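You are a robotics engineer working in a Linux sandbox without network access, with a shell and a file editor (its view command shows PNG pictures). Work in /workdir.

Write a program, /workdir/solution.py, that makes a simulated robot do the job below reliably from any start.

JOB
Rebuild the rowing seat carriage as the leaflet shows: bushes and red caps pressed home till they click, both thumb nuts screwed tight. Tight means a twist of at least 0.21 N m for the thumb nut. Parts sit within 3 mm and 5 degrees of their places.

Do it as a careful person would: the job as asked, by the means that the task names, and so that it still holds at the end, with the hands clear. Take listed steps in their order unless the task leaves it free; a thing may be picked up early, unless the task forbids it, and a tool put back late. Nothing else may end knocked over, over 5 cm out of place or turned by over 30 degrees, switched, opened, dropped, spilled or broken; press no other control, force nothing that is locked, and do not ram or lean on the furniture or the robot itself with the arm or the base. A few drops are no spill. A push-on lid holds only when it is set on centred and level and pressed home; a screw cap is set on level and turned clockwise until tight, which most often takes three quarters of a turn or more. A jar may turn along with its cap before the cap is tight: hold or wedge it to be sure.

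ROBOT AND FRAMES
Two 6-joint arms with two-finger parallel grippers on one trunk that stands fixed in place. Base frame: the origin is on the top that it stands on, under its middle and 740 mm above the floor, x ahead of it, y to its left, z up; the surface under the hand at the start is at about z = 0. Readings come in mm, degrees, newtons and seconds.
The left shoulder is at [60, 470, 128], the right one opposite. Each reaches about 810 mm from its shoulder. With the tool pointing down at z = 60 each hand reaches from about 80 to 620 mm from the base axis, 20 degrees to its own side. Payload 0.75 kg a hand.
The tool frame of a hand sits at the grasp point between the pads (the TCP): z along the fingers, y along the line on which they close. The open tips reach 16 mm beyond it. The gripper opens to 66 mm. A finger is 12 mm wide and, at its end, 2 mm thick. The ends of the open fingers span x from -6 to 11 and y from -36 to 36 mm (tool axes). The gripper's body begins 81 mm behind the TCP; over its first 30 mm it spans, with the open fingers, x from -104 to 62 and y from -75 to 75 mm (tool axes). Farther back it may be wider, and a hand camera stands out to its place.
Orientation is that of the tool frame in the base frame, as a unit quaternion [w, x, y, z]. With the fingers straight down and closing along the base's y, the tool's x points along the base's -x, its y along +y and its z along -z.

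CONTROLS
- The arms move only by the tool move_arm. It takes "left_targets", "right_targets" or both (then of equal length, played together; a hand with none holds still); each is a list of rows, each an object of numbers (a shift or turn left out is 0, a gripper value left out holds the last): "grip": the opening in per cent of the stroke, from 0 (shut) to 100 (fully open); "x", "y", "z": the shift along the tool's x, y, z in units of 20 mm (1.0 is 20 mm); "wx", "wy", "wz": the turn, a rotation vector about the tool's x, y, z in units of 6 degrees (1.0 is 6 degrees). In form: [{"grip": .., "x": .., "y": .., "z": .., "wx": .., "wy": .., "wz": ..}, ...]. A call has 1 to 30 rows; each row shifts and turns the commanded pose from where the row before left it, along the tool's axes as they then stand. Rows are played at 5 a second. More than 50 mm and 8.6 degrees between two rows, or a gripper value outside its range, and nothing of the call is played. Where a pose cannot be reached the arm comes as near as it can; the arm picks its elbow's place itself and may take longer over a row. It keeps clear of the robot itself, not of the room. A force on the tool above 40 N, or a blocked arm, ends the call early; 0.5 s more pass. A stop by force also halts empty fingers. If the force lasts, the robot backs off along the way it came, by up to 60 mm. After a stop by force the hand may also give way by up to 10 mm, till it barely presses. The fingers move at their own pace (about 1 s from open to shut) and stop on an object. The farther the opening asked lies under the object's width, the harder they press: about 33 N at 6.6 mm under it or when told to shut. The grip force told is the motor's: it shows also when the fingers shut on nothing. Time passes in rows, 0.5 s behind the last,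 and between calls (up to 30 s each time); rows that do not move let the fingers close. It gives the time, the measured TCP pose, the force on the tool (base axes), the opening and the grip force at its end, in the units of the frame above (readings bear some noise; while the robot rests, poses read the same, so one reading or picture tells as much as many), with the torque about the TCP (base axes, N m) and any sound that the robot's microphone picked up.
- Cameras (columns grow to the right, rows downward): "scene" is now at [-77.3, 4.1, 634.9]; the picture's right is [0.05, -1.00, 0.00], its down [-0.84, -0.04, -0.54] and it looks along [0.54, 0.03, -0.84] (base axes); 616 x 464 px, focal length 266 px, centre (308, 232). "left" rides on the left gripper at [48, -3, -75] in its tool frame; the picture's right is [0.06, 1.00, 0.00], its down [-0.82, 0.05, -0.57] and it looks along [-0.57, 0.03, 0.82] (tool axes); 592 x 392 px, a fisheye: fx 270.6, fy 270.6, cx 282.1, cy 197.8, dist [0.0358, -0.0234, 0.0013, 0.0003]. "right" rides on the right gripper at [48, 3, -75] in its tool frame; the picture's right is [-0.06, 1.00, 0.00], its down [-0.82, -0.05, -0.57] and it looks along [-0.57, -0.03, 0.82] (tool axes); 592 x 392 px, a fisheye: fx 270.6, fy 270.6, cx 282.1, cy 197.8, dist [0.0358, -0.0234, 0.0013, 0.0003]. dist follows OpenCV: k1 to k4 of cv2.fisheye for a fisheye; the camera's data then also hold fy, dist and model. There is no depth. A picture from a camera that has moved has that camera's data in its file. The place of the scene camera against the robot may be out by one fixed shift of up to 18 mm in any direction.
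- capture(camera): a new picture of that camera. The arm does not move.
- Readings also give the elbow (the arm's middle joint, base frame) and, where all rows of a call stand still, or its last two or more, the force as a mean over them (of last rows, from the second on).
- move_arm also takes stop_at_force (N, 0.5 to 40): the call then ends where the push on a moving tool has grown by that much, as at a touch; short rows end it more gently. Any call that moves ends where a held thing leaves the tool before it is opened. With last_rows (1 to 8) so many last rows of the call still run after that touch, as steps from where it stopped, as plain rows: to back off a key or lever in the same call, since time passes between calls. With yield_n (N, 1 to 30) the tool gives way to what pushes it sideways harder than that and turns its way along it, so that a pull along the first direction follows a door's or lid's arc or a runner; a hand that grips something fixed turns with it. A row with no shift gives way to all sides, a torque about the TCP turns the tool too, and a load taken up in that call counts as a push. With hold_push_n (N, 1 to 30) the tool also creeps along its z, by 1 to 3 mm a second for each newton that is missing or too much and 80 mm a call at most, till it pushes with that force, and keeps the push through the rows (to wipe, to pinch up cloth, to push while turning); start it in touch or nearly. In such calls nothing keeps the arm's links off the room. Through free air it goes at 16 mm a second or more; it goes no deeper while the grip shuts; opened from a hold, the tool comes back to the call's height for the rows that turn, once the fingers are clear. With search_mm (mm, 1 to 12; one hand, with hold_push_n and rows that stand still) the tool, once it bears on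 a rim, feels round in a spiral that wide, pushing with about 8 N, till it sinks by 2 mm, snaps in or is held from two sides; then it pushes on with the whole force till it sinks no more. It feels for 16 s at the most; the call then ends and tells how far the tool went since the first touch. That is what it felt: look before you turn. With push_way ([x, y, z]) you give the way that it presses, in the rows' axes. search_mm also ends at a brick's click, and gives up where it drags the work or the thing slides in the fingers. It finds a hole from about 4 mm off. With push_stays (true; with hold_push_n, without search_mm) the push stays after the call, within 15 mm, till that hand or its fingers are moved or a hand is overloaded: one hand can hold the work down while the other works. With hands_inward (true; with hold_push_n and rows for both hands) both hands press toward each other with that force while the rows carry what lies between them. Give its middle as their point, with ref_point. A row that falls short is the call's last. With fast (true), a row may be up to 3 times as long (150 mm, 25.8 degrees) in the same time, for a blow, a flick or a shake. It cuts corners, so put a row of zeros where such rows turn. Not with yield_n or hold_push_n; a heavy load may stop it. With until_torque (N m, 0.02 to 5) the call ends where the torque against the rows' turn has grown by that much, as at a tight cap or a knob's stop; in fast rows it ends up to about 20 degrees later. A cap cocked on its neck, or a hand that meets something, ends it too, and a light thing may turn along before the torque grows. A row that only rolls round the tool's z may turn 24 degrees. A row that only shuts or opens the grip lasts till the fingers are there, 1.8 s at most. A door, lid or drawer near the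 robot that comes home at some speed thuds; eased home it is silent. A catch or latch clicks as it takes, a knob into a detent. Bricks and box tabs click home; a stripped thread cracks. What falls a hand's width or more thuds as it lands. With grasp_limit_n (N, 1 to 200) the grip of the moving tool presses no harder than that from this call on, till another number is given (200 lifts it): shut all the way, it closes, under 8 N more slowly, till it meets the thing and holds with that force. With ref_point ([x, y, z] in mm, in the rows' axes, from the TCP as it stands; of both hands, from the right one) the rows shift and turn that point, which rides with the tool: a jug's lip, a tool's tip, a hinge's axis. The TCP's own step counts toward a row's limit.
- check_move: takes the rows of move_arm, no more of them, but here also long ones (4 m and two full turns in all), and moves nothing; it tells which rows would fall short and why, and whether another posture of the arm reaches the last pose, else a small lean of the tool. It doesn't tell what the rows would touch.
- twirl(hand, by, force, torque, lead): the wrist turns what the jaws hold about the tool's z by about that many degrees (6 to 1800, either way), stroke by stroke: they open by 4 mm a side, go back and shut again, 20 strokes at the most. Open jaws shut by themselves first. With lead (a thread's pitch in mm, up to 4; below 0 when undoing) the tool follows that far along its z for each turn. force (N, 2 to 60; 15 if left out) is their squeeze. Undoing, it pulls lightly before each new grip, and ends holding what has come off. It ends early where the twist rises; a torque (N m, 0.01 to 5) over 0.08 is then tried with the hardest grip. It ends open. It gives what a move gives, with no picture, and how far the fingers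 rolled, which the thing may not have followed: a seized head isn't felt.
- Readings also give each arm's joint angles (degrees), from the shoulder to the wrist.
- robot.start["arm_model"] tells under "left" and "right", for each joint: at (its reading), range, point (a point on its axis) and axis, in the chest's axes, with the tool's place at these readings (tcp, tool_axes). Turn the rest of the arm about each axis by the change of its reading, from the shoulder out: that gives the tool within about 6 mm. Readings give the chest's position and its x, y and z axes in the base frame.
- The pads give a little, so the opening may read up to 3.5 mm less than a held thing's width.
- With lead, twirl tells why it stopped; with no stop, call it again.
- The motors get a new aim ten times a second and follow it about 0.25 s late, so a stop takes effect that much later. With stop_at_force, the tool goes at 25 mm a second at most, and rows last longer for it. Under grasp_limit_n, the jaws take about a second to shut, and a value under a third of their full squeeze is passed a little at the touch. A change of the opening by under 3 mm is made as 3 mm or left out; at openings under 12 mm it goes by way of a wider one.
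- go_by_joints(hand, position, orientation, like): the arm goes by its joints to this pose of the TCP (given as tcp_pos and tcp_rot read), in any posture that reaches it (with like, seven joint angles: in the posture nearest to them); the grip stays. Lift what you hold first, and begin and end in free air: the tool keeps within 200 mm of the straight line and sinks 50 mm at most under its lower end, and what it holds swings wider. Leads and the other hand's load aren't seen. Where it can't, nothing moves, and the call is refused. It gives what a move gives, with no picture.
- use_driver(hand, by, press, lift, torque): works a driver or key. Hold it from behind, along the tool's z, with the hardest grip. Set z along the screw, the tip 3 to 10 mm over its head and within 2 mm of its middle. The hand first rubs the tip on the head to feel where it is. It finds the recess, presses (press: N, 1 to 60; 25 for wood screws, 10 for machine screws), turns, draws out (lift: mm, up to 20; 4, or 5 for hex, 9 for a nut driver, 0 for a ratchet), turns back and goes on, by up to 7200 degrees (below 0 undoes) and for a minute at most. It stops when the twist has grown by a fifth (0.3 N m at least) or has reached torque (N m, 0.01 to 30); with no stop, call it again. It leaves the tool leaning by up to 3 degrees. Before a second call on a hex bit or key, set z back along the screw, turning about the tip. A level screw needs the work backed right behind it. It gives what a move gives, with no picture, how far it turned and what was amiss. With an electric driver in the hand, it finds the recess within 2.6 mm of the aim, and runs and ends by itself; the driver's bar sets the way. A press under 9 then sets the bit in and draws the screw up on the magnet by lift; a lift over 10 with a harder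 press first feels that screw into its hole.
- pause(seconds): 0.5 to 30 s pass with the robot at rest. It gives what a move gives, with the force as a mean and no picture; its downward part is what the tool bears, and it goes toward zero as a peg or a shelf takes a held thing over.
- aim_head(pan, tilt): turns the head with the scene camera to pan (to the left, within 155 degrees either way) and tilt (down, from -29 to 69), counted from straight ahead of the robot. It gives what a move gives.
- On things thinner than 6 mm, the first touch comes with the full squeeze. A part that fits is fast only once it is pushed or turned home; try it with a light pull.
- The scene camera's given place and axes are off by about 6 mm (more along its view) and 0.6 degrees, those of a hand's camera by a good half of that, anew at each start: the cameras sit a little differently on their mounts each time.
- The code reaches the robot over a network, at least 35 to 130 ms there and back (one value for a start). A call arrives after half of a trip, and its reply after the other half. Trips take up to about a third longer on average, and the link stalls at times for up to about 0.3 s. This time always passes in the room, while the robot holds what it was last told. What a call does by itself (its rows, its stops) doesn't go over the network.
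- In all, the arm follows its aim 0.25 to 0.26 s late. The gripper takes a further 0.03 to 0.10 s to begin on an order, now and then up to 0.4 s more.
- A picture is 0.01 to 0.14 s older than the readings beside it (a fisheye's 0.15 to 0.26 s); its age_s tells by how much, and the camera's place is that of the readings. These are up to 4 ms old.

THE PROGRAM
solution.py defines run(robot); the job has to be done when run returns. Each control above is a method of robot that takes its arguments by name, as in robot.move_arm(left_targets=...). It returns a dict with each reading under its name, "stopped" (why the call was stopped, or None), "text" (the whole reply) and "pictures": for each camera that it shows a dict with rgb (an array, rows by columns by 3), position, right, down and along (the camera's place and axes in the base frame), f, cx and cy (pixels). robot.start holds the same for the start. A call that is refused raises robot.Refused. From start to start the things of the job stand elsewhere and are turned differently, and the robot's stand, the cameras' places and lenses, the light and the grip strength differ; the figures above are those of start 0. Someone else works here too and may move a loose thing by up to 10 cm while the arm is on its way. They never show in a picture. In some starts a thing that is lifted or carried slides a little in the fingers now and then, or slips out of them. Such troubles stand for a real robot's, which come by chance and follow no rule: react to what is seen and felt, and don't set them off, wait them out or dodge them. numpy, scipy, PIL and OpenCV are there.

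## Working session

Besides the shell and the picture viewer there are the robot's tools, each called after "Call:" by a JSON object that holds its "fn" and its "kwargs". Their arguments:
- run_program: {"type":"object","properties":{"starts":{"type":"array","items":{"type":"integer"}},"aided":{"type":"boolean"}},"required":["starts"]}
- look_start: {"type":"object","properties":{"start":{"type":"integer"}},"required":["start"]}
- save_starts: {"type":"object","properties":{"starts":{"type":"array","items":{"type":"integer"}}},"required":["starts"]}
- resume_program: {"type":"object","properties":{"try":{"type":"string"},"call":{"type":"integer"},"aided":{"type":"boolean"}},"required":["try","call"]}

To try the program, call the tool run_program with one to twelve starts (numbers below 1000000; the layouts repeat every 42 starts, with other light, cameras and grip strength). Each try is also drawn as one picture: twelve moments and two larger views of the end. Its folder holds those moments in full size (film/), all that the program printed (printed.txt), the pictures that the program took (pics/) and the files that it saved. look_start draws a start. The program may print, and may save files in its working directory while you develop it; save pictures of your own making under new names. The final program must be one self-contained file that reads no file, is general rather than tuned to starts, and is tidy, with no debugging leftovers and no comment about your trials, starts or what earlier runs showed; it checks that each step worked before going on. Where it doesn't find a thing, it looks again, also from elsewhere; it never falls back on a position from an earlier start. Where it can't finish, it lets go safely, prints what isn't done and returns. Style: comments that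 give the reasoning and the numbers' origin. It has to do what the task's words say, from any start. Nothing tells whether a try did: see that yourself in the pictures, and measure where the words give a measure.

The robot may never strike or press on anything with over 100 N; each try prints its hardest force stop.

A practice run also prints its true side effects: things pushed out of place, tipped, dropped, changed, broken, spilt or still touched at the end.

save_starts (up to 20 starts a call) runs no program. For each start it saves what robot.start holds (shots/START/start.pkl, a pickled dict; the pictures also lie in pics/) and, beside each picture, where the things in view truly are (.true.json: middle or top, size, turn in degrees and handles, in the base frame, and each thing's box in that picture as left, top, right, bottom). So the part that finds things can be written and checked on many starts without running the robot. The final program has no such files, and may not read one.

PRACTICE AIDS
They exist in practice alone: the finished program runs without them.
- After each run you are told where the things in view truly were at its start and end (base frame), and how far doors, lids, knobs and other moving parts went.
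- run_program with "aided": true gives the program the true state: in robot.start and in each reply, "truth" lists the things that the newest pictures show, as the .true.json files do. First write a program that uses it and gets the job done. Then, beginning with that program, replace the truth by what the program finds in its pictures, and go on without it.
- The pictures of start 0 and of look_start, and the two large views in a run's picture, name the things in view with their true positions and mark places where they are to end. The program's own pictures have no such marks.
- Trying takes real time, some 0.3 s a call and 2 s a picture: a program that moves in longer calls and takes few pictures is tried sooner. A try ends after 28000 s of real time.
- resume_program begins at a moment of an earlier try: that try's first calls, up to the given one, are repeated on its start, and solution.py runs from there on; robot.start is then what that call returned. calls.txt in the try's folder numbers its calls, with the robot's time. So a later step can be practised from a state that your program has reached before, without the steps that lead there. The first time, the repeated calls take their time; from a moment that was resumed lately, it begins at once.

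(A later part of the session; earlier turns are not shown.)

```bash
cd /workdir; cat src/30_arm.py
```

```text
# ------------------------------------------------------------------ the gripper

STROKE = 66.0
TIP = 16.4      # the fingertips' reach beyond the TCP
PAD_X = 2.5     # the middle of a fingertip's width, along the tool's x

# Sections through a finger, measured in the hand cameras' pictures: z, the span in x,
# and how far its inner and outer face lie outside half the opening.
FINGER = np.array([[TIP, -2, 8, 0, 2.5], [-25, -17, 18, 4, 20], [-44, -25, 26, 6, 27],
                   [-58, -27, 25, 7, 28], [-81, -22, 22, 7, 28]])


def finger_corners(width, side):
    return np.array([[x, side * (width / 2 + y), z]
                     for z, *spans in FINGER for x in spans[:2] for y in spans[2:]])


@cache
def gripper_points(width):
    """Points on the fingers and the gripper's body, dense enough that no pin or flange fits between them."""
    points = []
    for z in np.arange(TIP, -71, -7.5):
        x0, x1, inner, outer = (np.interp(-z, -FINGER[:, 0], FINGER[:, column]) for column in range(1, 5))
        points += [[x, side * (width / 2 + y), z] for side in (-1, 1)
                   for x in np.linspace(x0, x1, int((x1 - x0) / 13) + 2)
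                   for y in np.linspace(inner, outer, int((outer - inner) / 13) + 2)]
    # The rail's face and back, the two cameras' faces and backs, and the wrist.
    for grid in ((range(-24, 25, 8), np.linspace(-75, 75, 19), [-71]), ((-24, 24), range(-75, 76, 25), (-90, -111)),
                 (range(38, 63, 8), np.linspace(-15, 15, 5), [-67]), ((38, 62), (-15, 15), [-100]),
                 (range(-104, -53, 10), range(-35, 36, 10), [-88]), ((-104, -80, -55), (-35, 0, 35), [-135]),
                 ((-40, 40), (-40, 40), (-160, -220))):
        points += product(*grid)
    return np.array(points, float)


def leaning(yaw, tilt=0.0):
    """Tool axes for fingers that point down, tilted toward the heading yaw, and close across it."""
    return turn(Z * yaw) @ turn(Y * (180 - tilt))


def finger_edges(width):
    """The sharp edges of both fingers that stand out against the table in the hand's camera."""
    edges = []
    for side in (-1, 1):
        near, far, root, back, knuckle = (
            [x, side * (width / 2 + y), z] for x, y, z in
            [(7.69, -0.1, 16.44), (-1.94, -0.14, 16.44), (-24.95, 6.27, -46.7),
             (7.69, 2.32, 16.44), (14.81, 17.33, -18.8)])
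        edges += [straight(near, far, -side * Y, 1.8), straight(far, root, -side * Y),
                  straight(back, knuckle, X + side * Y, 2.8)]
    return joined(edges)


def nominal_mount(hand):
    """Pose of a hand's camera in the tool frame: the stated one, with its usual decimals."""
    side = 1 if hand == "right" else -1
    axes = np.array([[-0.0597 * side, 0.9982, -0.0002 * side], [-0.8168, -0.0489 * side, -0.5748],
                     [-0.5738, -0.0342 * side, 0.8183]]).T
    return pose([48, 2.9 * side, -74.7], Rotation.from_matrix(axes).as_matrix())


# ------------------------------------------------------------------ the arms

def read_pose(reading, hand):
    w, x, y, z = reading[hand + "_tcp_rot"]
    return pose(reading[hand + "_tcp_pos"], Rotation.from_quat([x, y, z, w]).as_matrix())


class Chain:
    """Kinematics of one arm, elbow up.

    Its angles: azimuth, the upper arm's lean from the vertical, elbow, forearm
    roll, wrist pitch, tool roll.
    """

    NEAR = 90.0     # the wrist keeps this far from the shoulder's upright axis, where the azimuth would flip

    def __init__(self, start, hand):
        model = {key: np.array(value, float) for key, value in start["arm_model"][hand].items()}
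        real = model["range"][:, 1] > model["range"][:, 0]
        points, axes = model["point"][real] + start["chest position"], model["axis"][real]
        tcp = model["tcp"] + start["chest position"]
        self.shoulder = points[1]
        self.upper, self.fore, self.hand = length(np.diff([*points[[1, 2, 4]], tcp], axis=0))
        angles = self.angles(pose(tcp, model["tool_axes"].T))
        across = turn(Z * angles[0]) @ Y
        own_axes = [Z, across, across, points[4] - points[2], across, tcp - points[4]]
        signs = np.sign((axes * own_axes).sum(1))
        ends = angles[:, None] + signs[:, None] * (model["range"][real] - model["at"][real, None])
        self.low, self.high = ends.min(1), ends.max(1)
        # Stay clear of the stretched elbow and the straight wrist, where small moves need large turns,
        # and leave the tool some roll for corrections.
        self.low[2], self.low[4] = 17, 12
        self.low[5], self.high[5] = -166, 166

    def links(self, angles):
        """The elbow's and the wrist's place, and the tool's axes."""
        forearm = turn(Z * angles[0]) @ turn(Y * (angles[1] + angles[2]))
        elbow = self.shoulder + self.upper * (forearm @ turn(-Y * angles[2]))[:, 2]
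        return (elbow, elbow + self.fore * forearm[:, 2],
                forearm @ turn(Z * angles[3]) @ turn(Y * angles[4]) @ turn(Z * angles[5]))

    def pose(self, angles):
        _, wrist, axes = self.links(angles)
        return pose(wrist + self.hand * axes[:, 2], axes)

    def angles(self, tool):
        """The angles for a pose; out of reach, the arm is stretched toward it."""
        wrist = tool[:3, 3] - self.hand * tool[:3, 2] - self.shoulder
        cosine = (wrist @ wrist - self.upper ** 2 - self.fore ** 2) / (2 * self.upper * self.fore)
        elbow = np.arccos(np.clip(cosine, -1, 1))
        lean = (np.arctan2(length(wrist[:2]), wrist[2])
                - np.arctan2(self.fore * np.sin(elbow), self.upper + self.fore * np.cos(elbow)))
        azimuth, lean, elbow = heading(wrist), np.degrees(lean), np.degrees(elbow)
        rest = (turn(Z * azimuth) @ turn(Y * (lean + elbow))).T @ tool[:3, :3]
        return np.array([azimuth, lean, elbow, heading(rest[:2, 2]), off_upright(rest[:, 2]),
                         heading([-rest[2, 0], rest[2, 1]])])

    def drawn_in(self, tool):
        """The level shift along the arm that brings a pose within reach."""
        wrist = tool[:3, 3] - self.hand * tool[:3, 2] - self.shoulder
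        reach = (self.upper + self.fore) * np.cos(np.radians(self.low[2] / 2 + 1.5))
        out, farthest = length(wrist[:2]), np.sqrt(max(reach ** 2 - wrist[2] ** 2, 200 ** 2))
        return unit(wrist * [1, 1, 0]) * (np.clip(out, self.NEAR + 15, farthest) - out)

    def slack(self, angles):
        """The least distance of any joint from the end of its range, with 4 mm of the wrist's way as a degree."""
        out = np.sin(np.radians(np.cumsum(angles[1:3]))) @ [self.upper, self.fore]
        return min(*(angles - self.low), *(self.high - angles), (out - self.NEAR) / 4)

    def levers(self, angles):
        """The tool's level distance from the shoulder and the elbow, in 500 and 300 mm."""
        upper, fore, hand = np.sin(np.radians(np.cumsum(angles[[1, 2, 4]]))) * [self.upper, self.fore, self.hand]
        return np.array([(upper + fore + hand) / 500, (fore + hand) / 300])


class Belief:
    """One Gaussian belief about the frame's place and about the errors of arms and cameras."""

    # The spread of each quantity before anything is seen, from the robot's description.
    SHARED = {"frame": [30, 30, 8], "scene": [9, 9, 11, 0.6, 0.6, 0.6]}
    PER_ARM = {"joints": [1.5, 2, 2, 2.5, 2.5, 2.5], "base": [3, 3, 3, 0.2, 0.2, 0], "sag": [0.5, 0.5],
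               "play": [0.1] * 6, "mount": [2.7, 2.1, 3.5, 0.3, 0.3, 0.3], "drift": [0.6] * 3 + [0.2] * 3}

    def __init__(self):
        spreads = dict(self.SHARED)
        spreads.update({(hand, name): spread for hand in ("left", "right") for name, spread in self.PER_ARM.items()})
        ends = np.cumsum([len(spread) for spread in spreads.values()])
        self.at = {key: slice(end - len(spread), end) for (key, spread), end in zip(spreads.items(), ends)}
        self.spread = np.concatenate(list(spreads.values())).astype(float)
        self.mean, self.cov = np.zeros(ends[-1]), np.diag(self.spread ** 2)

    def forget(self, key, kept):
        """Let a quantity fade back toward its prior."""
        at = self.at[key]
        self.mean[at] *= kept
        self.cov[at] *= kept
        self.cov[:, at] *= kept
        self.cov[at, at] += np.diag((1 - kept ** 2) * self.spread[at] ** 2)

    def loosen(self, key, spread):
        self.cov[self.at[key], self.at[key]] += np.diag(np.square(spread))

    def frame(self, state=None):
        x, y, yaw = (self.mean if state is None else state)[self.at["frame"]]
        return pose([x, y, 0], turn(Z * yaw))


class Arm:
    """One arm: where its tool truly is, and how to bring it somewhere despite sag and friction."""

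    # A joint comes to rest short of its command by about this much friction, and gravity
    # adds this much at the shoulder and the elbow for each unit of Chain.levers.
    FRICTION = np.array([0.3, 0.72, 0.45, 0.16, 0.09, 0.25])
    SAG = np.array([1.3, 0.48])
    STIFFNESS = np.array([4.5] * 3 + [1.25] * 3)            # N m for each degree that a joint is held off its aim
    LEAST = np.array([0.04, 0.12, 0.04, 0.03, 0.03, 0.1])   # smaller moves of a joint are left out
    LEAN = 1.3          # how far the tool may lean so that a large joint need not move

    def __init__(self, robot, hand, belief):
        self.robot, self.hand, self.belief = robot, hand, belief
        self.chain, self.mount0 = Chain(robot.start, hand), nominal_mount(hand)
        self.stated_mount = invert(read_pose(robot.start, hand)) @ View(robot.start["pictures"][hand]).pose
        self.reading = robot.start
        self.clicked = False                    # whether a click was heard since this was last cleared
        self.angles = self.chain.angles(read_pose(robot.start, hand))
        self.command = read_pose(robot.start, hand)     # the commanded pose, which rows are relative to,
        self.sure = False                               # and whether it is known exactly
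        self.way = np.zeros(6)                  # the way in which each joint moved last
        # Each joint's lag as (offset, friction), refined from where its moves end.
        self.lag = np.c_[np.zeros(6), self.FRICTION]
        self.lag_cov = np.array([np.diag([0.15 ** 2, (0.3 * band) ** 2]) for band in self.FRICTION])
        self.bias = np.zeros((2, 6))            # what is left of the lag in the present posture, for either way
        self.barred = []                        # tool poses at which the robot would not go on
        self.load = None                        # the Part in the fingers, in the tool's axes

    @property
    def width(self):
        return self.reading[self.hand + "_width"]

    @property
    def twist(self):
        """The torque with which the tool turns its load clockwise."""
        return -read_pose(self.reading, self.hand)[:3, 2] @ self.reading[self.hand + "_torque"]

    @property
    def focus(self):
        """The point of the tool that has to be exact: the held part's underside, or else the fingertips."""
        return TIP * Z if self.load is None else self.load.place[:3, 3]

    def tool(self, angles=None, state=None):
        """The tool's true pose when the joints read these angles."""
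        angles = self.angles if angles is None else angles
        state = self.belief.mean if state is None else state
        joints, base, sag, play, drift = (state[self.belief.at[self.hand, name]]
                                          for name in ("joints", "base", "sag", "play", "drift"))
        true = angles + joints + play * self.way
        true[1:3] += sag * self.chain.levers(angles)
        foot = pose(self.chain.shoulder)
        return nudge(nudge(foot, base) @ invert(foot) @ self.chain.pose(true), drift)

    def mount(self, state=None):
        return nudge(self.mount0, (self.belief.mean if state is None else state)[self.belief.at[self.hand, "mount"]])

    def camera(self, state=None):
        return self.tool(state=state) @ self.mount(state)

    def solve(self, goal, rounds=4):
        """The joint readings at which the tool truly has this pose."""
        angles = self.chain.angles(goal)
        for _ in range(rounds):
            angles = self.chain.angles(goal @ invert(self.tool(angles)) @ self.chain.pose(angles))
        return angles

    def note(self, reading):
        angles = self.chain.angles(read_pose(reading, self.hand))
        change = angles - self.angles
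        # What the model leaves unexplained changes over some 20 degrees of the large joints.
        self.belief.forget((self.hand, "drift"), 0.97 * np.exp(-length(change / [20, 20, 20, 40, 40, 90])))
        self.reading, self.angles = reading, angles
        self.clicked |= bool(re.search(r"heard:.*(snap|click)", reading["text"]))

    def dragging(self, angles):
        """The way and strength of each joint's friction. The shoulder's grows with its load."""
        return self.way * [1, self.chain.levers(angles)[0], 1, 1, 1, 1]

    def trailing(self, angles):
        """How far the joints come to rest beyond their commands."""
        lag = np.where(self.way > 0, *self.bias) + self.lag[:, 0] - self.dragging(angles) * self.lag[:, 1]
        lag[1:3] += self.SAG * self.chain.levers(angles) * (1 if self.load is None else self.load.kind.burden)
        return lag

    def jump(self, angles):
        """Go by the joints, which also makes the commanded pose known."""
        self.way = np.where(abs(angles - self.angles) > 0.7, np.sign(angles - self.angles), 0)
        self.bias[:] = 0
        goal = self.chain.pose(angles - self.trailing(angles))
        x, y, z, w = Rotation.from_matrix(goal[:3, :3]).as_quat()
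        try:
            self.note(self.robot.go_by_joints(hand=self.hand, position=goal[:3, 3].tolist(), orientation=[w, x, y, z],
                                              like=list(self.reading[self.hand + "_joint angles"])))
            self.command, self.sure = goal, not self.reading["stopped"]
        except self.robot.Refused:
            say("   jump refused", angles)  #DEV
            self.sure = False

    def lose_command(self):
        """After a stop or a push of its own, the robot commands about what holds the arm where it is."""
        self.way, self.bias = np.zeros(6), np.zeros((2, 6))
        self.command, self.sure = self.chain.pose(self.angles - self.trailing(self.angles)), False

    def rows_to(self, goal):
        """Rows that take the command to this pose; a row may hold 50 mm and 8.6 degrees."""
        step = step_to(goal, self.command)
        count = int(max(length(step[:3]) / 49, length(step[3:]) / 8.4)) + 1
        rows = []
        for _ in range(count):
            own = (step.reshape(2, 3) / count) @ self.command[:3, :3] / [[20], [6]]
            rows.append(dict(zip(("x", "y", "z", "wx", "wy", "wz"), own.ravel().tolist())))
            self.command = nudge(self.command, step / count)
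        return rows

    def play(self, rows, **options):
        """Send rows, 30 at a time; True if all were played."""
        for first in range(0, len(rows), 30):
            self.note(self.robot.move_arm(**{self.hand + "_targets": rows[first:first + 30]}, **options))
            if "out of reach" in self.reading["text"]:
                self.lose_command()
                # A single row is the last of its call anyway.
                if len(rows) > 1:
                    self.barred.append(self.tool())
                    raise Trouble("the arm is in its own way")
            if self.reading["stopped"] or "hold_push_n" in options:
                self.lose_command()
            if self.reading["stopped"]:
                return False
        return True

    def follow(self, path, opening=None, **options):
        """Move the joints through these readings, one a row, and let them settle. True if nothing stopped them."""
        rows, line, at = [], [self.command], self.angles
        aim = self.chain.angles(self.command)
        for angles in path:
            moves = abs(angles - at) > self.LEAST
            self.way, at = np.where(moves, np.sign(angles - at), self.way), np.where(moves, angles, at)
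            aim = np.where(moves, at - self.trailing(at), aim)
            rows += self.rows_to(self.chain.pose(aim))
            line += [nudge(line[-1], t * step_to(self.command, line[-1])) for t in np.linspace(0.2, 1, 5)]
        rows.append({})
        if opening is not None:
            rows[0]["grip"] = float(np.clip(100 * opening / STROKE, 0, 100))
        way = self.way
        played = self.play(rows, **options)
        if not played and "row's line" in self.reading["stopped"]:
            # After a touch the command goes back along its line until the tool barely presses.
            self.way = way
            barely = self.chain.pose(self.angles - self.trailing(self.angles))
            self.command = min(line, key=lambda command: length(command[:3, 3] - barely[:3, 3]))
        return played

    def learn_lag(self, before, wanted):
        """Kalman update of each joint's lag from where it came to rest after a clear move through free air."""
        for joint in np.flatnonzero(((wanted - before) * self.way > 1) & (wanted[2] > 35)):
            effect = np.array([1, -self.dragging(wanted)[joint]])
            gain = self.lag_cov[joint] @ effect
            gain /= effect @ gain + (0.1 + 0.25 * self.FRICTION[joint]) ** 2
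            self.lag[joint] += gain * np.clip(self.angles[joint] - wanted[joint], -0.5, 0.5)
            self.lag_cov[joint] += 0.02 ** 2 * np.diag([1, 0.2]) - np.outer(gain, effect @ self.lag_cov[joint])

    def swing(self, stations, **options):
        """Move through joint readings, evenly in between, with a soft start and stop."""
        stations = np.array([self.angles, *stations])
        self.bias[:] = 0
        cost = [0.0]
        for a, b in zip(stations, stations[1:]):
            shift = length(np.diff([self.chain.pose(a + t * (b - a))[:3, 3] for t in (0, 0.5, 1)], axis=0)).sum()
            spin = length(step_to(self.chain.pose(b), self.chain.pose(a))[3:])
            cost.append(cost[-1] + max(shift / 40, spin / 7.5, abs(b - a).max() / 7.5, 1e-3))
        times = np.linspace(0, 1, int(cost[-1]) + 4)[1:]
        done = np.cumsum(np.minimum(np.minimum(np.arange(len(times)), np.arange(len(times))[::-1]) + 0.5, 2))
        path = np.array([np.interp(done / done[-1] * cost[-1], cost, joint) for joint in stations.T]).T
        played = self.follow(path, **options)
        if played and self.sure:
            self.learn_lag(path[-4:][0], path[-1])
        return played

    def spared(self, angles, last, leans):
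        """Readings that put the focus where these do, but leave azimuth and elbow as they last were.

        The large joints stick and then slip by some millimetres; the wrist does not. It makes up for them
        as long as that leans the tool by no more than the given degrees.
        """
        moves = slopes(lambda angles: self.chain.pose(angles) @ pose(self.focus), angles)
        kept, large, others = [0, 1, 2, 5], [0, 2], [1, 3, 4, 5]
        changes = np.eye(6)[:, large]
        changes[others] = -np.linalg.lstsq(moves[np.ix_(kept, others)], moves[np.ix_(kept, large)])[0]
        most = leans / np.maximum(length((moves[3:] @ changes).T), abs(changes).max(0) / 3)
        return angles + changes @ np.clip((last - angles)[large], -most, most)

    def line_to(self, goal, pace, leans=(LEAN, LEAN)):
        """Joint readings, from the present ones on, that take the tool straight to a true pose by pace mm at most."""
        here, path = self.tool(), [self.angles]
        step = step_to(goal, here)
        count = int(max(length(step[:3]) / pace, length(step[3:]) / 5)) + 2
        done = np.cumsum(np.r_[np.ones(count - 1), 0.4])
        for t in done / done[-1]:
            path.append(self.spared(self.solve(nudge(here, step * t)), path[-1], np.array(leans)))
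        return path

    def slide(self, goal, pace=15.0, leans=(LEAN, LEAN), **options):
        """Move the tool straight to a true pose. True if nothing stopped it."""
        path = self.line_to(goal, pace, leans)
        played = self.follow(path[1:], **options)
        if played:
            # What a large joint misses is mostly friction, and holds for that way alone. What the wrist
            # misses is partly sag, and tells nothing when it may touch something.
            telling = np.array([self.way > 0, self.way < 0], float)
            telling[:, 3:] = np.maximum(telling[:, 3:], 0.4) * ("stop_at_force" not in options)
            moved = abs(path[-1] - path[0]) > self.LEAST
            self.bias += telling * moved * np.clip(0.7 * (self.angles - path[-1]), -1, 1)
        return played

    def bear_down(self, goal, force):
        """Move to a pose at which something holds the tool up, press straight down with this force, and ease off.

        Aiming deeper would bend the soft wrist and shove the tool sideways. Instead each joint is aimed
        as far beyond its place as its share of the load bends it.
        """
        path = self.line_to(goal, 4)
        levers = -np.degrees(slopes(lambda angles: self.tool(angles) @ pose(self.focus), path[-1])[2]) / 1000
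        loads = force * np.array([0.15, 0.3, 0.5, 0.75, 1, 1, 1, 0.5, 0.15])
        self.follow([*path[1:], *(path[-1] + np.outer(loads, levers / self.STIFFNESS))])
        say("   bear", force, self.clicked, self.reading[self.hand + "_force"], (self.reading["stopped"] or "")[:70], step_to(goal, self.tool()))  #DEV

    def roll(self, by, pace=24.0, **options):
        """Turn the last joint alone, by at most pace degrees a row. True if nothing stopped it."""
        count = int(abs(by) / pace) + 1
        self.command, self.way[5] = self.command @ pose(axes=turn(Z * by)), np.sign(by)
        return self.play([{"wz": by / count / 6}] * count, **options)

    def picture(self):
        """A view from this hand's camera, with the fingers marked as hiding the room."""
        view = View(self.robot.capture(camera=self.hand)["pictures"][self.hand])
        # The arm creeps on a little after a move; the picture tells the readings that go with it.
        self.angles = self.chain.angles(view.pose @ invert(self.stated_mount))
        view.pose = self.camera()
        for side in (-1, 1):
            corners = finger_corners(self.width, side)[:-4]
            between = (corners[:, None] + corners[None]) / 2
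            pixels = view.pixels(carry(invert(self.mount()), between.reshape(-1, 3)))
            # The fingers' roots and the gripper's body fill the picture's lower corners.
            view.cover(np.vstack([pixels, view.centre + [side * 300, 200], [pixels[pixels[:, 1].argmax(), 0], 400]]))
        return view

    def find_fingers(self, picture):
        """Learn how the camera sits on the hand from the fingers in its picture."""
        view, edges, belief = View(picture), finger_edges(self.width), self.belief

        def place_of(state):
            return invert(self.mount(state))

        dark = -np.log(view.rgb.mean(-1) + 25)
        start = search_edges(view, edges, place_of, belief.mean, belief.cov, dark, (5, 4, 3, 2))
        fit = fit_edges(view, lambda _: edges, place_of, belief.mean, belief.cov, (4, 3, 2, 1.5), to_lighter, start)
        if fit.share > 0.6:
            belief.mean, belief.cov = fit.state, fit.cov
        return fit.share > 0.6
```

```bash
cd /workdir; sed -n 236,330p src/70_job.py
```

```text
        self.room.loose.remove(part)
        # A corner that lies against one of the robot's feet would catch on it, so the plate is drawn away as it rises.
        away = sum((part.middle - place[:3, 3]) * [1, 1, 0]
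                   * (shape.distance(carry(invert(place) @ part.place, PLATE.hull)).min() < 15)
                   for place, shape in Room.BODY)
        hand.withdraw(50, Z + 0.6 * unit(away))
        say("   lifted", away, hand.width, hand.reading["right_force"])  #DEV
        # Flat between the pads, the flange reads 0.2 to 0.5 mm thinner than it is.
        if hand.width > PLATE.thickness + 0.2:
            raise Trouble("the side plate has twisted in the fingers")

    def hand_over(self, hand):
        """Put the held part down where the right hand can best take it."""
        spots = GROUND[::5, ::5].reshape(-1, 3)
        spots = spots[(length(spots - self.right.chain.shoulder) < 570) & (length(spots - hand.chain.shoulder) < 700)]
        spots = spots[self.room.on_table(spots)]
        # A gripper that is tilted far needs more room.
        askew = abs(hand.skew(hand.load.kind, hand.load.axis)) > 20
        room = self.room.clearance(spots[:, None] + (60 if askew else 15) * spokes(8) + 5 * Z).min(1)
        way = length(spots - hand.tool()[:3, 3]) + length(spots - self.belief.frame()[:3, 3])
        points, best, wanted = gripper_points(round(hand.width + 11)), (80, None), 1.2
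        for index in np.argsort(way + 20 * (40 - room))[:60]:
            tools = {yaw: hand.setting_down(spots[index], yaw) for yaw in range(0, 360, 30)}
            cramped = (40 - room[index]) / 8
            for cost, yaw in sorted((hand.awkwardness(tool, points) + cramped, yaw) for yaw, tool in tools.items()):
                part = hand.as_left(tools[yaw])
                more, *grasp = self.right.best_grasp(part, best[0] - cost)
                if grasp[0] is not None:
                    best, wanted = (cost + more, (spots[index], yaw)), 7 if part.lies else 1.2
                if not part.lies:
                    break
            if best[0] < wanted:
                break
        if best[1] is None:
            raise Trouble("no free place to put a part down")
        say("hand over", *best)  #DEV
        hand.put_down(*best[1])

    def fetch(self, kind):
        """Get a part of this kind into the right hand, held from straight above."""
        for _ in range(8):
            if not self.holder(kind):
                self.pick_plate() if kind is PLATE else self.pick(kind)
            hand = self.use(self.holder(kind))
            hand.look()
            if kind is PLATE or (hand is self.right and off_upright(-hand.load.axis) < 8):
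                return
            self.hand_over(hand)
        raise Trouble(f"could not get a good hold of a {kind.name}")


# ------------------------------------------------------------------ the job

# seat is the height of a part's underside when it is home; until it is pressed or screwed it stands higher by 'proud'.
Step = namedtuple("Step", "kind pin seat proud")
STEPS = [Step(kind, pin, seat, proud) for kind, pins, seat, proud in (
    (RING, AXLES, DECK, 0), (SEAT_ROLLER, AXLES, 36, 0), (BUSH, AXLES, 74, 10),
    (GUIDE_ROLLER, THIN_PINS, DECK, 0), (SLEEVE, THIN_PINS, 50, 0), (PLATE, [ALL_PINS], 90.5, 0),
    (NUT, AXLES, 94.5, 6.5), (CAP, THIN_PINS, 94.5, 6)) for pin in pins]


class Job(Bench):
    """The leaflet's steps, each done with the right hand, which alone reaches all four pins."""

    PUSHES = 29.0, 35.0, 50.0   # caps click at 10 to 26 N, bushes at up to 32; the robot's limit cuts the last short
    TWIST = 0.38        # 0.21 N m are asked for; the wrist's friction adds 0.06 to the reading, and its noise 0.04
    THREAD = 1700.0     # the degrees from the start of a nut's thread to its seat

    def on_pin(self, step, height, yaw=0.0):
        return self.belief.frame() @ pose([step.pin.x, step.pin.y, height], turn(Z * yaw))

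    def holding_at(self, step, height, yaw):
        """The tool pose in which the held part is on its pin at this height."""
        return self.on_pin(step, height, yaw) @ invert(self.right.load.place)

    def tips_at(self, step, height, yaw):
        """The tool pose in which the fingertips straddle a pin at this height."""
        return self.on_pin(step, height, yaw) @ pose([PAD_X, 0, TIP], leaning(0))

    def best_yaw(self, step, tool_at, opening, tried=()):
        """The turn about a pin at which the gripper has room and its camera sees the frame.

        tool_at(yaw) is the lowest pose; tried lists the headings from which it has not worked.
        """
        hand, points = self.right, gripper_points(round(opening))
        inward = heading(self.belief.frame()[:3, 3] - self.on_pin(step, 0)[:3, 3])

        def cost(yaw):
            tool = tool_at(yaw)
            facing = heading(-tool[:3, 0])
            again = sum(abs(wrap(facing - other)) < 40 for other in tried)
            # A nut needs enough roll ahead of it to take its thread before it is first let go.
            wound = max(hand.chain.angles(tool)[5] + 30, 0) / 50 if step.kind is NUT and hand.load else 0
            return (hand.awkwardness(tool, points, step.pin, (0, 25, step.pin.top - step.seat + 20))
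                    + abs(wrap(facing - inward)) / 150 + 2 * again + wound)
```

```bash
cd /workdir; cat src/60_hand.py
```

```text
# ------------------------------------------------------------------ handling

class Hand(Arm):
    """An arm that keeps clear of the room while it looks, takes and puts down."""

    MARGIN = 18.0       # kept from everything on the way; fast moves stray by about 10 mm
    TOUCH = 8.0         # the force that tells a touch from the joints' friction
    TILTS = -40, 48     # with the fingertips on the table, a greater tilt brings a camera down on it

    def __init__(self, robot, hand, room):
        super().__init__(robot, hand, room.belief)
        self.room = room
        self.origin = None      # the tool pose at which the held part was taken,
        self.as_taken = None    # and the part's pose in the tool's axes just then
        # High over its own side of the table, out of the way of the scene camera and the other arm.
        self.home = self.chain.angles(pose(self.chain.shoulder * [1, 1, 0] + [170, 0, 330], leaning(0)))

    @property
    def carried(self):
        """The held part, in the base's axes."""
        return Part(self.load.kind, self.tool() @ self.load.place)

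    def shape(self, opening):
        points = gripper_points(round(opening))
        return points if self.load is None else np.vstack([points, carry(self.load.place, self.load.kind.hull)])

    def gap(self, angles, points, floor=0.0):
        """How near these tool points, or the forearm's underside, come to anything."""
        elbow, wrist, _ = self.chain.links(angles)
        points = np.vstack([carry(self.tool(angles), points), np.linspace(wrist, elbow, 10) - 35 * Z])
        return min(self.room.clearance(points).min(), points[:, 2].min() - floor)

    def nearest(self, tool, like=0.0):
        """The joint readings for a true pose, or for the nearest one within reach, without a full turn from 'like'."""
        read = tool @ invert(self.tool(self.chain.angles(tool))) @ self.chain.pose(self.chain.angles(tool))
        angles = self.solve(shifted(tool, self.chain.drawn_in(read)))
        return np.clip(like + wrap(angles - like), self.chain.low, self.chain.high)

    def route(self, goal, points):
        """Stations on the way to these joint readings: up, across as low as is safe, and down."""
        far = max(length(self.tool(goal)[:3, 3] - self.tool()[:3, 3]) / 22, abs(goal - self.angles).max() / 9)
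        times = np.linspace(0, 1, int(far) + 3)
        direct = self.angles + times[:, None] * (goal - self.angles)
        # On a long way the empty hand passes over the tallest part, since any of them may have been moved.
        floor = SEAT_ROLLER.height if self.load is None and len(times) > 6 else 0

        def station(index, lift, pull):
            tool, t = self.tool(direct[index]), times[index]
            inward = unit((self.chain.shoulder - tool[:3, 3]) * [1, 1, 0])
            return self.nearest(shifted(tool, lift * Z + pull * min(4 * t, 4 - 4 * t, 1) * inward), direct[index])

        for pull in (0, 70, 140, 210):
            lifts = [next((lift for lift in range(0, 300, 15)
                           if self.gap(station(index, lift, pull), points, floor) >= self.MARGIN), None)
                     for index in range(1, len(times) - 1)]
            if None not in lifts:
                break
        else:
            raise Trouble("no free way for the arm")
        # Each height is reached a station early and left a station late, and the way never dips in between.
        lifts = np.array([0, 0, *lifts, 0, 0])
        lifts = np.maximum.reduce([lifts[:-2], lifts[1:-1], lifts[2:]])
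        lifts = np.minimum(np.maximum.accumulate(lifts), np.maximum.accumulate(lifts[::-1])[::-1])
        way = [(0, lifts[0] / 2), *enumerate(lifts), (-1, lifts[-1] / 2)]
        return [station(index, lift, pull) for index, lift in way] + [goal]

    def travel(self, goal, opening=None):
        """Go to these joint readings through free air."""
        opening = opening if self.load is None else None
        if abs(goal - self.angles).max() < 1 and abs((opening or self.width) - self.width) < 3:
            return
        points = self.shape(max(opening or 0, self.width))
        if not self.sure and self.gap(self.angles, points) > 8:
            self.jump(self.angles)
        if not self.swing(self.route(goal, points), opening=opening):
            raise Trouble(self.reading["stopped"])

    def rest(self):
        self.travel(self.home)

    def settle(self, goal, tolerance=0.6):
        """Go straight to a near pose, then set right by the wrist what the large joints have missed."""
        if not self.sure:
            self.jump(self.angles)
        aim, leans = goal, (1.0, 0.0)
        for _ in range(6):
            if not self.slide(aim, 8, leans):
                raise Trouble(self.reading["stopped"])
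            miss = carry(goal, self.focus) - carry(self.tool(), self.focus)
            say("   settle", miss, step_to(goal, self.tool())[3:])  #DEV
            high_enough = abs(miss[2]) < 3.5
            if high_enough and length(miss[:2]) < tolerance:
                return
            aim, leans = shifted(goal, -miss[2] * high_enough * Z), (self.LEAN, self.LEAN)
            tolerance += 0.2
        if length(miss) > 8:
            raise Trouble("the arm does not get where it should")

    def lowered(self, angles, depth):
        """These joint readings, after the shoulder alone has brought the tool down by so much."""
        return angles + np.eye(6)[1] * np.degrees(depth / (500 * self.chain.levers(angles)[0]))

    def raised(self, tool, height):
        """The pose from which the shoulder alone brings the tool down to this one."""
        return self.tool(self.lowered(self.solve(tool), -height))

    def reach(self, goal, enough, force=TOUCH):
        """Go straight toward a pose until something is touched. Gives the way left to go along the tool.

        The joints' friction can feign a touch or hold the arm short, so it goes on for as long
        as it gets any farther and more than 'enough' is left.
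        """
        left = np.inf
        for _ in range(6):
            self.slide(goal, pace=5, stop_at_force=force)
            miss = carry(goal, self.focus) - carry(self.tool(), self.focus)
            left, before = miss @ goal[:3, 2], left
            say("   reach", miss, step_to(goal, self.tool())[3:], self.reading[self.hand + "_force"], (self.reading["stopped"] or "")[:5], *[l for l in self.reading["text"].splitlines() if "heard" in l])  #DEV
            self.check_load()
            if self.clicked or left < enough or left > before - 1:
                break
        return left

    def withdraw(self, distance, way=None):
        """Back off along the fingers or, with a load, straight up."""
        tool = self.tool()
        if way is None:
            way = -tool[:3, 2] if self.load is None else Z
        if not self.slide(self.tool(self.nearest(shifted(tool, distance * way), self.angles))):
            raise Trouble(self.reading["stopped"])

    def get_clear(self):
        """Back off until there is room all round. Where the robot bars the usual way, go by the roomiest one."""
        for _ in range(4):
            points = self.shape(self.width)
            if self.gap(self.angles, points) < self.MARGIN:
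                try:
                    self.withdraw(30)
                except Trouble:
                    self.withdraw(30, max(unit(spokes(8) + Z), key=lambda way: self.room.clearance(
                        carry(shifted(self.tool(), 15 * way), points)).min()))

    def awkwardness(self, tool, points, skip=None, back=(0, 15, 40)):
        """A cost for working at this pose, from the joints' limits and the room left round the gripper."""
        line = [shifted(tool, -distance * tool[:3, 2]) for distance in back]
        angles = [self.solve(line[0], 1), self.solve(line[-1], 1)]
        slack = min(map(self.chain.slack, angles))
        barred = any(length(step_to(tool, other) * [0.4, 0.4, 0.2, 1, 1, 1]) < 28 for other in self.barred)
        if slack < 1 or barred or abs(angles[0][5] - angles[1][5]) > 90:
            return np.inf
        gap = self.room.clearance(np.array([carry(place, points) for place in line]), skip).min()
        roll = abs(angles[0][5]) / 300 + abs(angles[0][5] - self.angles[5]) / 500
        return 2 * ramp(slack, 14, 0) ** 2 + roll + (max(12 - gap, 0) / 5) ** 2 + 8 * ramp(gap, 5.5, 1)

    # -------------------------------------------------------------- looking

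    def look(self):
        """A picture in which the held part, too, is marked as hiding the room."""
        view = self.picture()
        if self.load is not None:
            self.see_load(view)
            view.cover(view.pixels(carry(invert(self.mount()) @ self.load.place, self.load.kind.hull)))
        return view

    def look_from(self, tool, opening=STROKE):
        """Take a picture from this tool pose or, to be safe, from farther back along the fingers or higher up."""
        points, best = self.shape(opening), (np.inf, None)
        for shift in [*np.outer(range(0, 250, 15), -tool[:3, 2]), *np.outer(range(15, 400, 15), Z)]:
            if length(shift) < best[0]:
                angles = self.nearest(shifted(tool, shift))
                gap = self.gap(angles, points)
                # Beside something tall no height gives the full margin, and a third of it has to do.
                cost = length(shift) + 8 * max(self.MARGIN - gap, 0)
                best = (cost, angles) if gap > self.MARGIN / 3 and cost < best[0] else best
        if best[1] is not None:
            self.travel(best[1], opening)
        return self.look()

    def look_down(self, point, height, aside=0.0):
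        """A picture of a point's surroundings from above. The camera sees best a little ahead of the fingers."""
        axes = leaning(heading(point - self.chain.shoulder) + aside)
        return self.look_from(pose(point + axes @ [0.2 * height, 0, -height], axes))

    def fit_load(self, view):
        """The held part's pose in the fingers, and the share of its edges that fit.

        It can slide along the fingers and turn about their closing line.
        """
        load, pivot = self.load, pose([PAD_X, 0, TIP - 5])
        # The plate's weight also twists it in the pads, and a knob turns until two of its ribs lie on each.
        spread = np.array([1.5, 0.3, 1.5, 3 if load.kind is PLATE else 0.5, 1.3, 6 if load.kind.flutes else 0.4])
        held = invert(pivot) @ self.as_taken
        squared = Part(load.kind, nudge(pivot, step_to(load.place @ invert(held), pivot) * (spread > 1)) @ held)
        place, share = fit_part(view, self.mount(), squared, spread, pivot[:3, 3])
        # A larger slide is believed only if it fits clearly better and leaves the part between the fingertips.
        for scale, reaches in (([2, 1, 2, 1.5, 4, 1], (7, 5, 3, 2)), ([3.5, 1, 3.5, 3, 12, 1], (20, 12, 5, 3, 2))):
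            if share < 0.78:
                wider = fit_part(view, self.mount(), squared, spread * scale, pivot[:3, 3], reaches)
                if wider[1] > share + 0.12 and load.kind.distance(carry(invert(wider[0]), [PAD_X, 0, TIP - 2])) < 2:
                    place, share = wider
        return place, share

    def see_load(self, view):
        """Learn how the part sits in the fingers and, if it may have fallen before, which way up it is."""
        self.check_load()
        load = self.load
        place, share = self.fit_load(view)
        if load.kind in self.room.upset and share > 0.45 and wrong_end(view, self.mount(), load.kind, place):
            say("   wrong end in the fingers", share)  #DEV
            load.place = self.as_taken = Part(load.kind, self.as_taken).turned(180 * Y)
            place, share = self.fit_load(view)
        say("   load", load.kind.name, share, place[:3, 3], place[:3, 2] * 57.3, self.width)  #DEV
        if share > 0.45:
            load.place, load.close = place, True
        elif load.kind is PLATE and not load.close:
            raise Trouble("the side plate is not seen in the fingers")

    def see_frame(self, view):
        """Refine the belief from the outline of the frame. True if it was seen."""
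        belief, lid = self.belief, self.room.lid
        view = view.without(self.room.silhouettes(view, self.room.on_frame()))
        strength = any_change if lid else to_wood

        def edges_of(place):
            return covered_edges(place, lid.place) if lid else DECK_EDGES

        def place_of(state):
            return invert(self.camera(state)) @ belief.frame(state)

        start = search_edges(view, edges_of(place_of(belief.mean)), place_of, belief.mean, belief.cov, greyness(view))
        fit = max((fit_edges(view, edges_of, place_of, belief.mean, belief.cov, (4, 2.5, 1.5), strength, state)
                   for state in (start, belief.mean)), key=lambda fit: fit.share)
        before = invert(belief.frame()) @ self.tool()  #DEV
        keep("frame", view, eye=view.pose, result=invert(place_of(fit.state)), share=fit.share)  #DEV
        if fit.share > 0.52:
            belief.mean, belief.cov = fit.state, fit.cov
        say("   frame", self.hand, fit.share, fit.count, step_to(invert(belief.frame()) @ self.tool(), before))  #DEV
        return fit.share > 0.52

    def get_bearings(self):
        """Look at the frame from several postures, which shows the errors of the joints."""
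        seen = 0
        for yaw, tilt in ((0, 0), (-45, 10), (45, 25)):
            middle = carry(self.belief.frame(), DECK * Z)
            for more in range(0, 45, 5):
                axes = leaning(heading(middle - self.chain.shoulder) + yaw, tilt + more)
                tool = pose(middle - (150 + more) * axes[:, 2], axes)
                if self.chain.slack(self.solve(tool)) > 3:
                    break
            self.belief.loosen("frame", [0.2, 0.2, 0.1])
            seen += self.see_frame(self.look_from(tool))
        if seen < 2:
            raise Trouble(f"the {self.hand} hand's camera does not find the frame")

    # -------------------------------------------------------------- taking and putting down

    @staticmethod
    def grasp(part, yaw, tilt):
        """The tool pose that takes a round part across its axis, or the side plate by the middle of its flange."""
        kind = part.kind
        if kind is PLATE:
            axes = leaning(yaw, tilt)
            flange = [kind.half[0] - kind.thickness / 2, 0, kind.thickness + 7.5]
            return part.place @ pose(flange - axes @ [PAD_X, 0, TIP - 5], axes)
        hold = kind.holds[0 if part.lies or part.axis[2] > 0 else -1]
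        depth = min((kind.height - hold) / 2, 5)
        # A part that lies is taken by its middle, unless one end is the wider.
        off_middle = (hold + depth - kind.height / 2) * (part.axis * (kind.side < 90) if part.lies else Z)
        if kind.flutes and not part.lies:
            yaw -= (yaw - heading(part.place[:3, 0]) + 22.5) % 45 - 22.5
        axes = leaning(yaw, tilt)
        # A nut is taken on the wrist's axis, about which it will be turned.
        tool = pose(part.middle + off_middle - axes @ [0 if kind.flutes else PAD_X, 0, TIP - depth], axes)
        lowest = carry(tool, finger_corners(0, 1)[:4])[:, 2].min()
        return shifted(tool, max(part.middle[2] - kind.rise(part.axis) + 1.5 - lowest, 0) * Z)

    @staticmethod
    def above(part, tool, gap):
        """The tool drawn back along the fingers until their tips are this far above the part's top."""
        top = carry(part.place, part.kind.hull)[:, 2].max()
        return shifted(tool, (top + gap - carry(tool, TIP * Z)[2]) / tool[2, 2] * tool[:3, 2])

    @staticmethod
    def skew(kind, axis):
        """The tool's tilt at which a part stands upright that has this axis in the tool's axes."""
        tilt = heading([-axis[2], -axis[0]])
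        return wrap(2 * tilt) / 2 if kind.reversible else tilt

    def grasp_cost(self, part, yaw, tilt):
        """A part taken askew has to be stood up and taken again; one taken upside down, to be laid down before that."""
        if part.kind is PLATE:
            return abs(tilt) / 8
        skew = self.skew(part.kind, part.axis @ leaning(yaw, tilt))
        # A part that falls up to 7 degrees short of upright rights itself when it is let go.
        beyond = max(self.TILTS[0] - skew, skew - self.TILTS[1]) - 7
        if beyond < 0:
            return 3 * (abs(skew) > 6) + abs(skew) / 20 + (part.lies and tilt > 24)
        return 16 + tilt / 50 if beyond < 90 else np.inf

    def best_grasp(self, part, limit=np.inf, failed=()):
        """Cost, yaw and tilt of the least awkward grasp, if it costs less than the limit.

        A grasp costs more for each of the failed tool poses that it is turned like, or only tilted like.
        """
        if part.kind is PLATE:
            yaws = [90, -90]
        elif part.lies:
            yaws = heading(part.axis) + np.array([0, 180])
        else:
            yaws = heading(part.middle - self.chain.shoulder) + np.arange(-165, 166, 15)
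        points, best = gripper_points(round(part.kind.opening)), (limit, None, None)
        for cost, *grasp in sorted((self.grasp_cost(part, yaw, tilt), yaw, tilt)
                                   for yaw in yaws for tilt in (0, 12, -12, 24, -24, 36, *self.TILTS)):
            if cost >= best[0]:
                break
            tool = self.grasp(part, *grasp)
            cost += self.awkwardness(tool, points, part)
            for other in failed:
                cost += 6 * (length(step_to(tool, other)[3:]) < 20) + 2 * (length(tool[:3, 2] - other[:3, 2]) < 0.15)
            if cost < best[0]:
                best = cost, *grasp
        return best

    def grip(self, opening):
        self.play([{"grip": float(np.clip(100 * opening / STROKE, 0, 100))}])

    def holds(self, kind):
        """Whether the fingers are as far apart as this kind of part keeps them; the pads give by up to 3.5 mm."""
        return self.width > max(kind.widths[0] - 5, 1.5) and "left the tool" not in (self.reading["stopped"] or "")

    def check_load(self):
        if self.load is not None and not self.holds(self.load.kind):
            raise Trouble(f"the {self.load.kind.name} has slipped from the fingers")

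    def take(self, part, tool):
        """Close the fingers on a part from a pose close above it."""
        self.settle(self.above(part, tool, 7), 1.5)
        self.clicked = False
        short = self.reach(tool, 3)
        if short < -3:
            self.settle(tool, 1.5)
        # Fingers that have come down on something beside the part may still be low enough to take it.
        above_tips = carry(part.place, part.kind.hull)[:, 2].max() - carry(self.tool(), TIP * Z)[2]
        if short > (9 if above_tips > 7 and part.kind is not PLATE else 4):
            raise Trouble(f"the fingers met something above the {part.kind.name}")
        self.grip(0)
        say("   grip", self.width, self.reading[self.hand + "_grip_force"], self.reading[self.hand + "_force"])  #DEV
        if not self.holds(part.kind) or self.width > part.kind.widths[1] + 2:
            self.grip(part.kind.opening)
            raise Trouble(f"the fingers missed the {part.kind.name}")
        # Closing centres the part between the pads and squares it to them.
        miss = step_to(invert(self.tool()) @ tool, pose()) * [1, 0, 1, 0, 1, 0]
        self.origin, self.as_taken = tool, nudge(pose(), miss) @ invert(tool) @ part.place
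        self.load = Part(part.kind, self.as_taken)

    def let_go(self):
        """Open the fingers and draw them back over the part's top."""
        part, self.load = self.carried, None
        self.grip(self.width + 11)
        self.withdraw(length(self.above(part, self.tool(), 22)[:3, 3] - self.tool()[:3, 3]))

    def setting_down(self, foot, yaw):
        """The tool pose, with this heading, in which the held part stands on a point or, if it cannot, lies there."""
        load = self.load
        tilt = self.skew(load.kind, load.axis)
        if not self.TILTS[0] - 15 < tilt < self.TILTS[1] + 15:
            tilt -= 90 * np.sign(tilt)
        axes = leaning(yaw, np.clip(tilt, *self.TILTS))
        return pose(foot + load.kind.rise(axes @ load.axis) * Z - axes @ load.middle, axes)

    def as_left(self, tool):
        """The held part as it will rest when it is let go at this tool pose."""
        part = Part(self.load.kind, tool @ self.load.place)
        part.ends_known = part.lies     # the ends of one that stands are easily told again
        axes = turn(Z * heading(part.axis)) @ turn(Y * part.kind.side * part.lies)
        middle = part.middle * [1, 1, 0] + part.kind.rise(axes[:, 2]) * Z
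        part.place = pose(middle - axes[:, 2] * part.kind.height / 2, axes)
        return part

    def put_down(self, foot, yaw):
        self.travel(self.solve(self.setting_down(foot + 25 * Z, yaw)))
        self.look()
        if self.reach(self.setting_down(foot - 8 * Z, yaw), 10, force=5) > 16:
            raise Trouble(f"something is in the way of the {self.load.kind.name}")
        self.room.loose.append(self.as_left(self.tool()))
        self.let_go()

    def put_back(self):
        self.travel(self.nearest(shifted(self.origin, 50 * Z)))
        self.reach(shifted(self.origin, -5 * Z), 7, force=5)
        self.let_go()
```

```bash
cd /workdir; sed -n 330,385p src/70_job.py; cat src/10_base.py | head -60
```

```text
                    + abs(wrap(facing - inward)) / 150 + 2 * again + wound)

        return min(range(0, 360, 15), key=cost)

    def aim(self, step):
        """Bring the held part to just above its pin. Gives its turn about the pin."""
        hand, top = self.right, step.pin.top
        if step.kind is PLATE:
            # The plate hides what is under it, so the look is taken with it held off to one side.
            yaw, aside = 0, -80 * self.belief.frame()[:3, 0]
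        else:
            yaw = self.best_yaw(step, lambda yaw: self.holding_at(step, step.seat, yaw), hand.width + 11, self.tried)
            aside = 0
        hand.travel(hand.nearest(shifted(self.holding_at(step, top + 22, yaw), aside)))
        self.tried.append(heading(-hand.tool()[:3, 0]))
        self.belief.loosen("frame", [0.5, 0.5, 0.3])
        if not hand.see_frame(hand.look()):
            raise Trouble("the frame is not seen where it was")
        if step.kind is PLATE:
            hand.settle(self.holding_at(step, top + 18, yaw), 3)
            hand.look()
        hand.settle(hand.raised(self.holding_at(step, top, yaw), 7))
        return yaw

    def feel_for_pin(self, push):
        self.right.play([{}] * 3, hold_push_n=push, search_mm=4)
        say("   search", self.right.reading["stopped"], *[l for l in self.right.reading["text"].splitlines() if "first touch" in l or "heard" in l], invert(self.belief.frame())[:3] @ self.right.carried.place[:, 3])  #DEV
        self.right.check_load()

    def lower(self, step, yaw):
        """Lower the held part over its pin as far as it slides."""
        hand, plate = self.right, step.kind is PLATE
        bores = [[pin.x, pin.y, 0] for pin in AXLES + THIN_PINS] if plate else [[0, 0, 0]]
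        low = max(step.pin.smooth, step.seat + step.proud + 3)
        for attempt in range(2 if plate else 4):
            if attempt:
                self.feel_for_pin(8)
            hand.reach(self.holding_at(step, step.seat + step.proud - 2, yaw), 4, force=10 if plate else 14)
            if plate or hand.carried.place[2, 3] > low:
                # What rests on a pin's end or shoulder twists in the pads, which only the camera can tell.
                hand.look()
            if carry(hand.carried.place, bores)[:, 2].max() < low:
                return
        raise Trouble(f"the {step.kind.name} does not go over its pin")

    def push_on(self, step, yaw):
        """Set the held cap on its pin lightly, as a hard push on its rim would tip it in the fingers, and push it on.

        These pushes stay under the robot's limit, at which it might back off and take the cap along.
        """
        hand = self.right

        def on_rim():
            return not hand.clicked and hand.carried.place[2, 3] > step.pin.top - 2

        hand.reach(self.holding_at(step, step.seat + step.proud - 3, yaw), 4, force=6)
"""Rebuild the rowing seat carriage as its leaflet shows."""
import re
from collections import namedtuple
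from contextlib import suppress
from copy import copy
from functools import cache, cached_property
from itertools import combinations, product, repeat

import cv2
import numpy as np
from scipy.spatial.transform import Rotation

X, Y, Z = np.eye(3)


# ------------------------------------------------------------------ geometry
# Lengths are in mm and angles in degrees. A pose is a 4 x 4 matrix; a step is
# six numbers, a shift and a rotation vector, both in the parent's axes.

def turn(vector):
    return cv2.Rodrigues(np.radians(vector, dtype=float))[0]


def turn_of(axes):
    return np.degrees(cv2.Rodrigues(np.ascontiguousarray(axes))[0].ravel())


def pose(position=(0, 0, 0), axes=np.eye(3)):
    result = np.eye(4)
    result[:3, :3], result[:3, 3] = axes, position
    return result


def invert(place):
    return pose(-place[:3, 3] @ place[:3, :3], place[:3, :3].T)


def carry(place, points):
    return np.asarray(points, float) @ place[:3, :3].T + place[:3, 3]


def nudge(place, step):
    return pose(place[:3, 3] + step[:3], turn(step[3:]) @ place[:3, :3])


def shifted(place, shift):
    return pose(place[:3, 3] + shift, place[:3, :3])


def step_to(goal, place):
    return np.r_[goal[:3, 3] - place[:3, 3], turn_of(goal[:3, :3] @ place[:3, :3].T)]


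def length(vector):
    return np.linalg.norm(vector, axis=-1)


def unit(vector):
    return vector / (length(vector)[..., None] + 1e-12)
```

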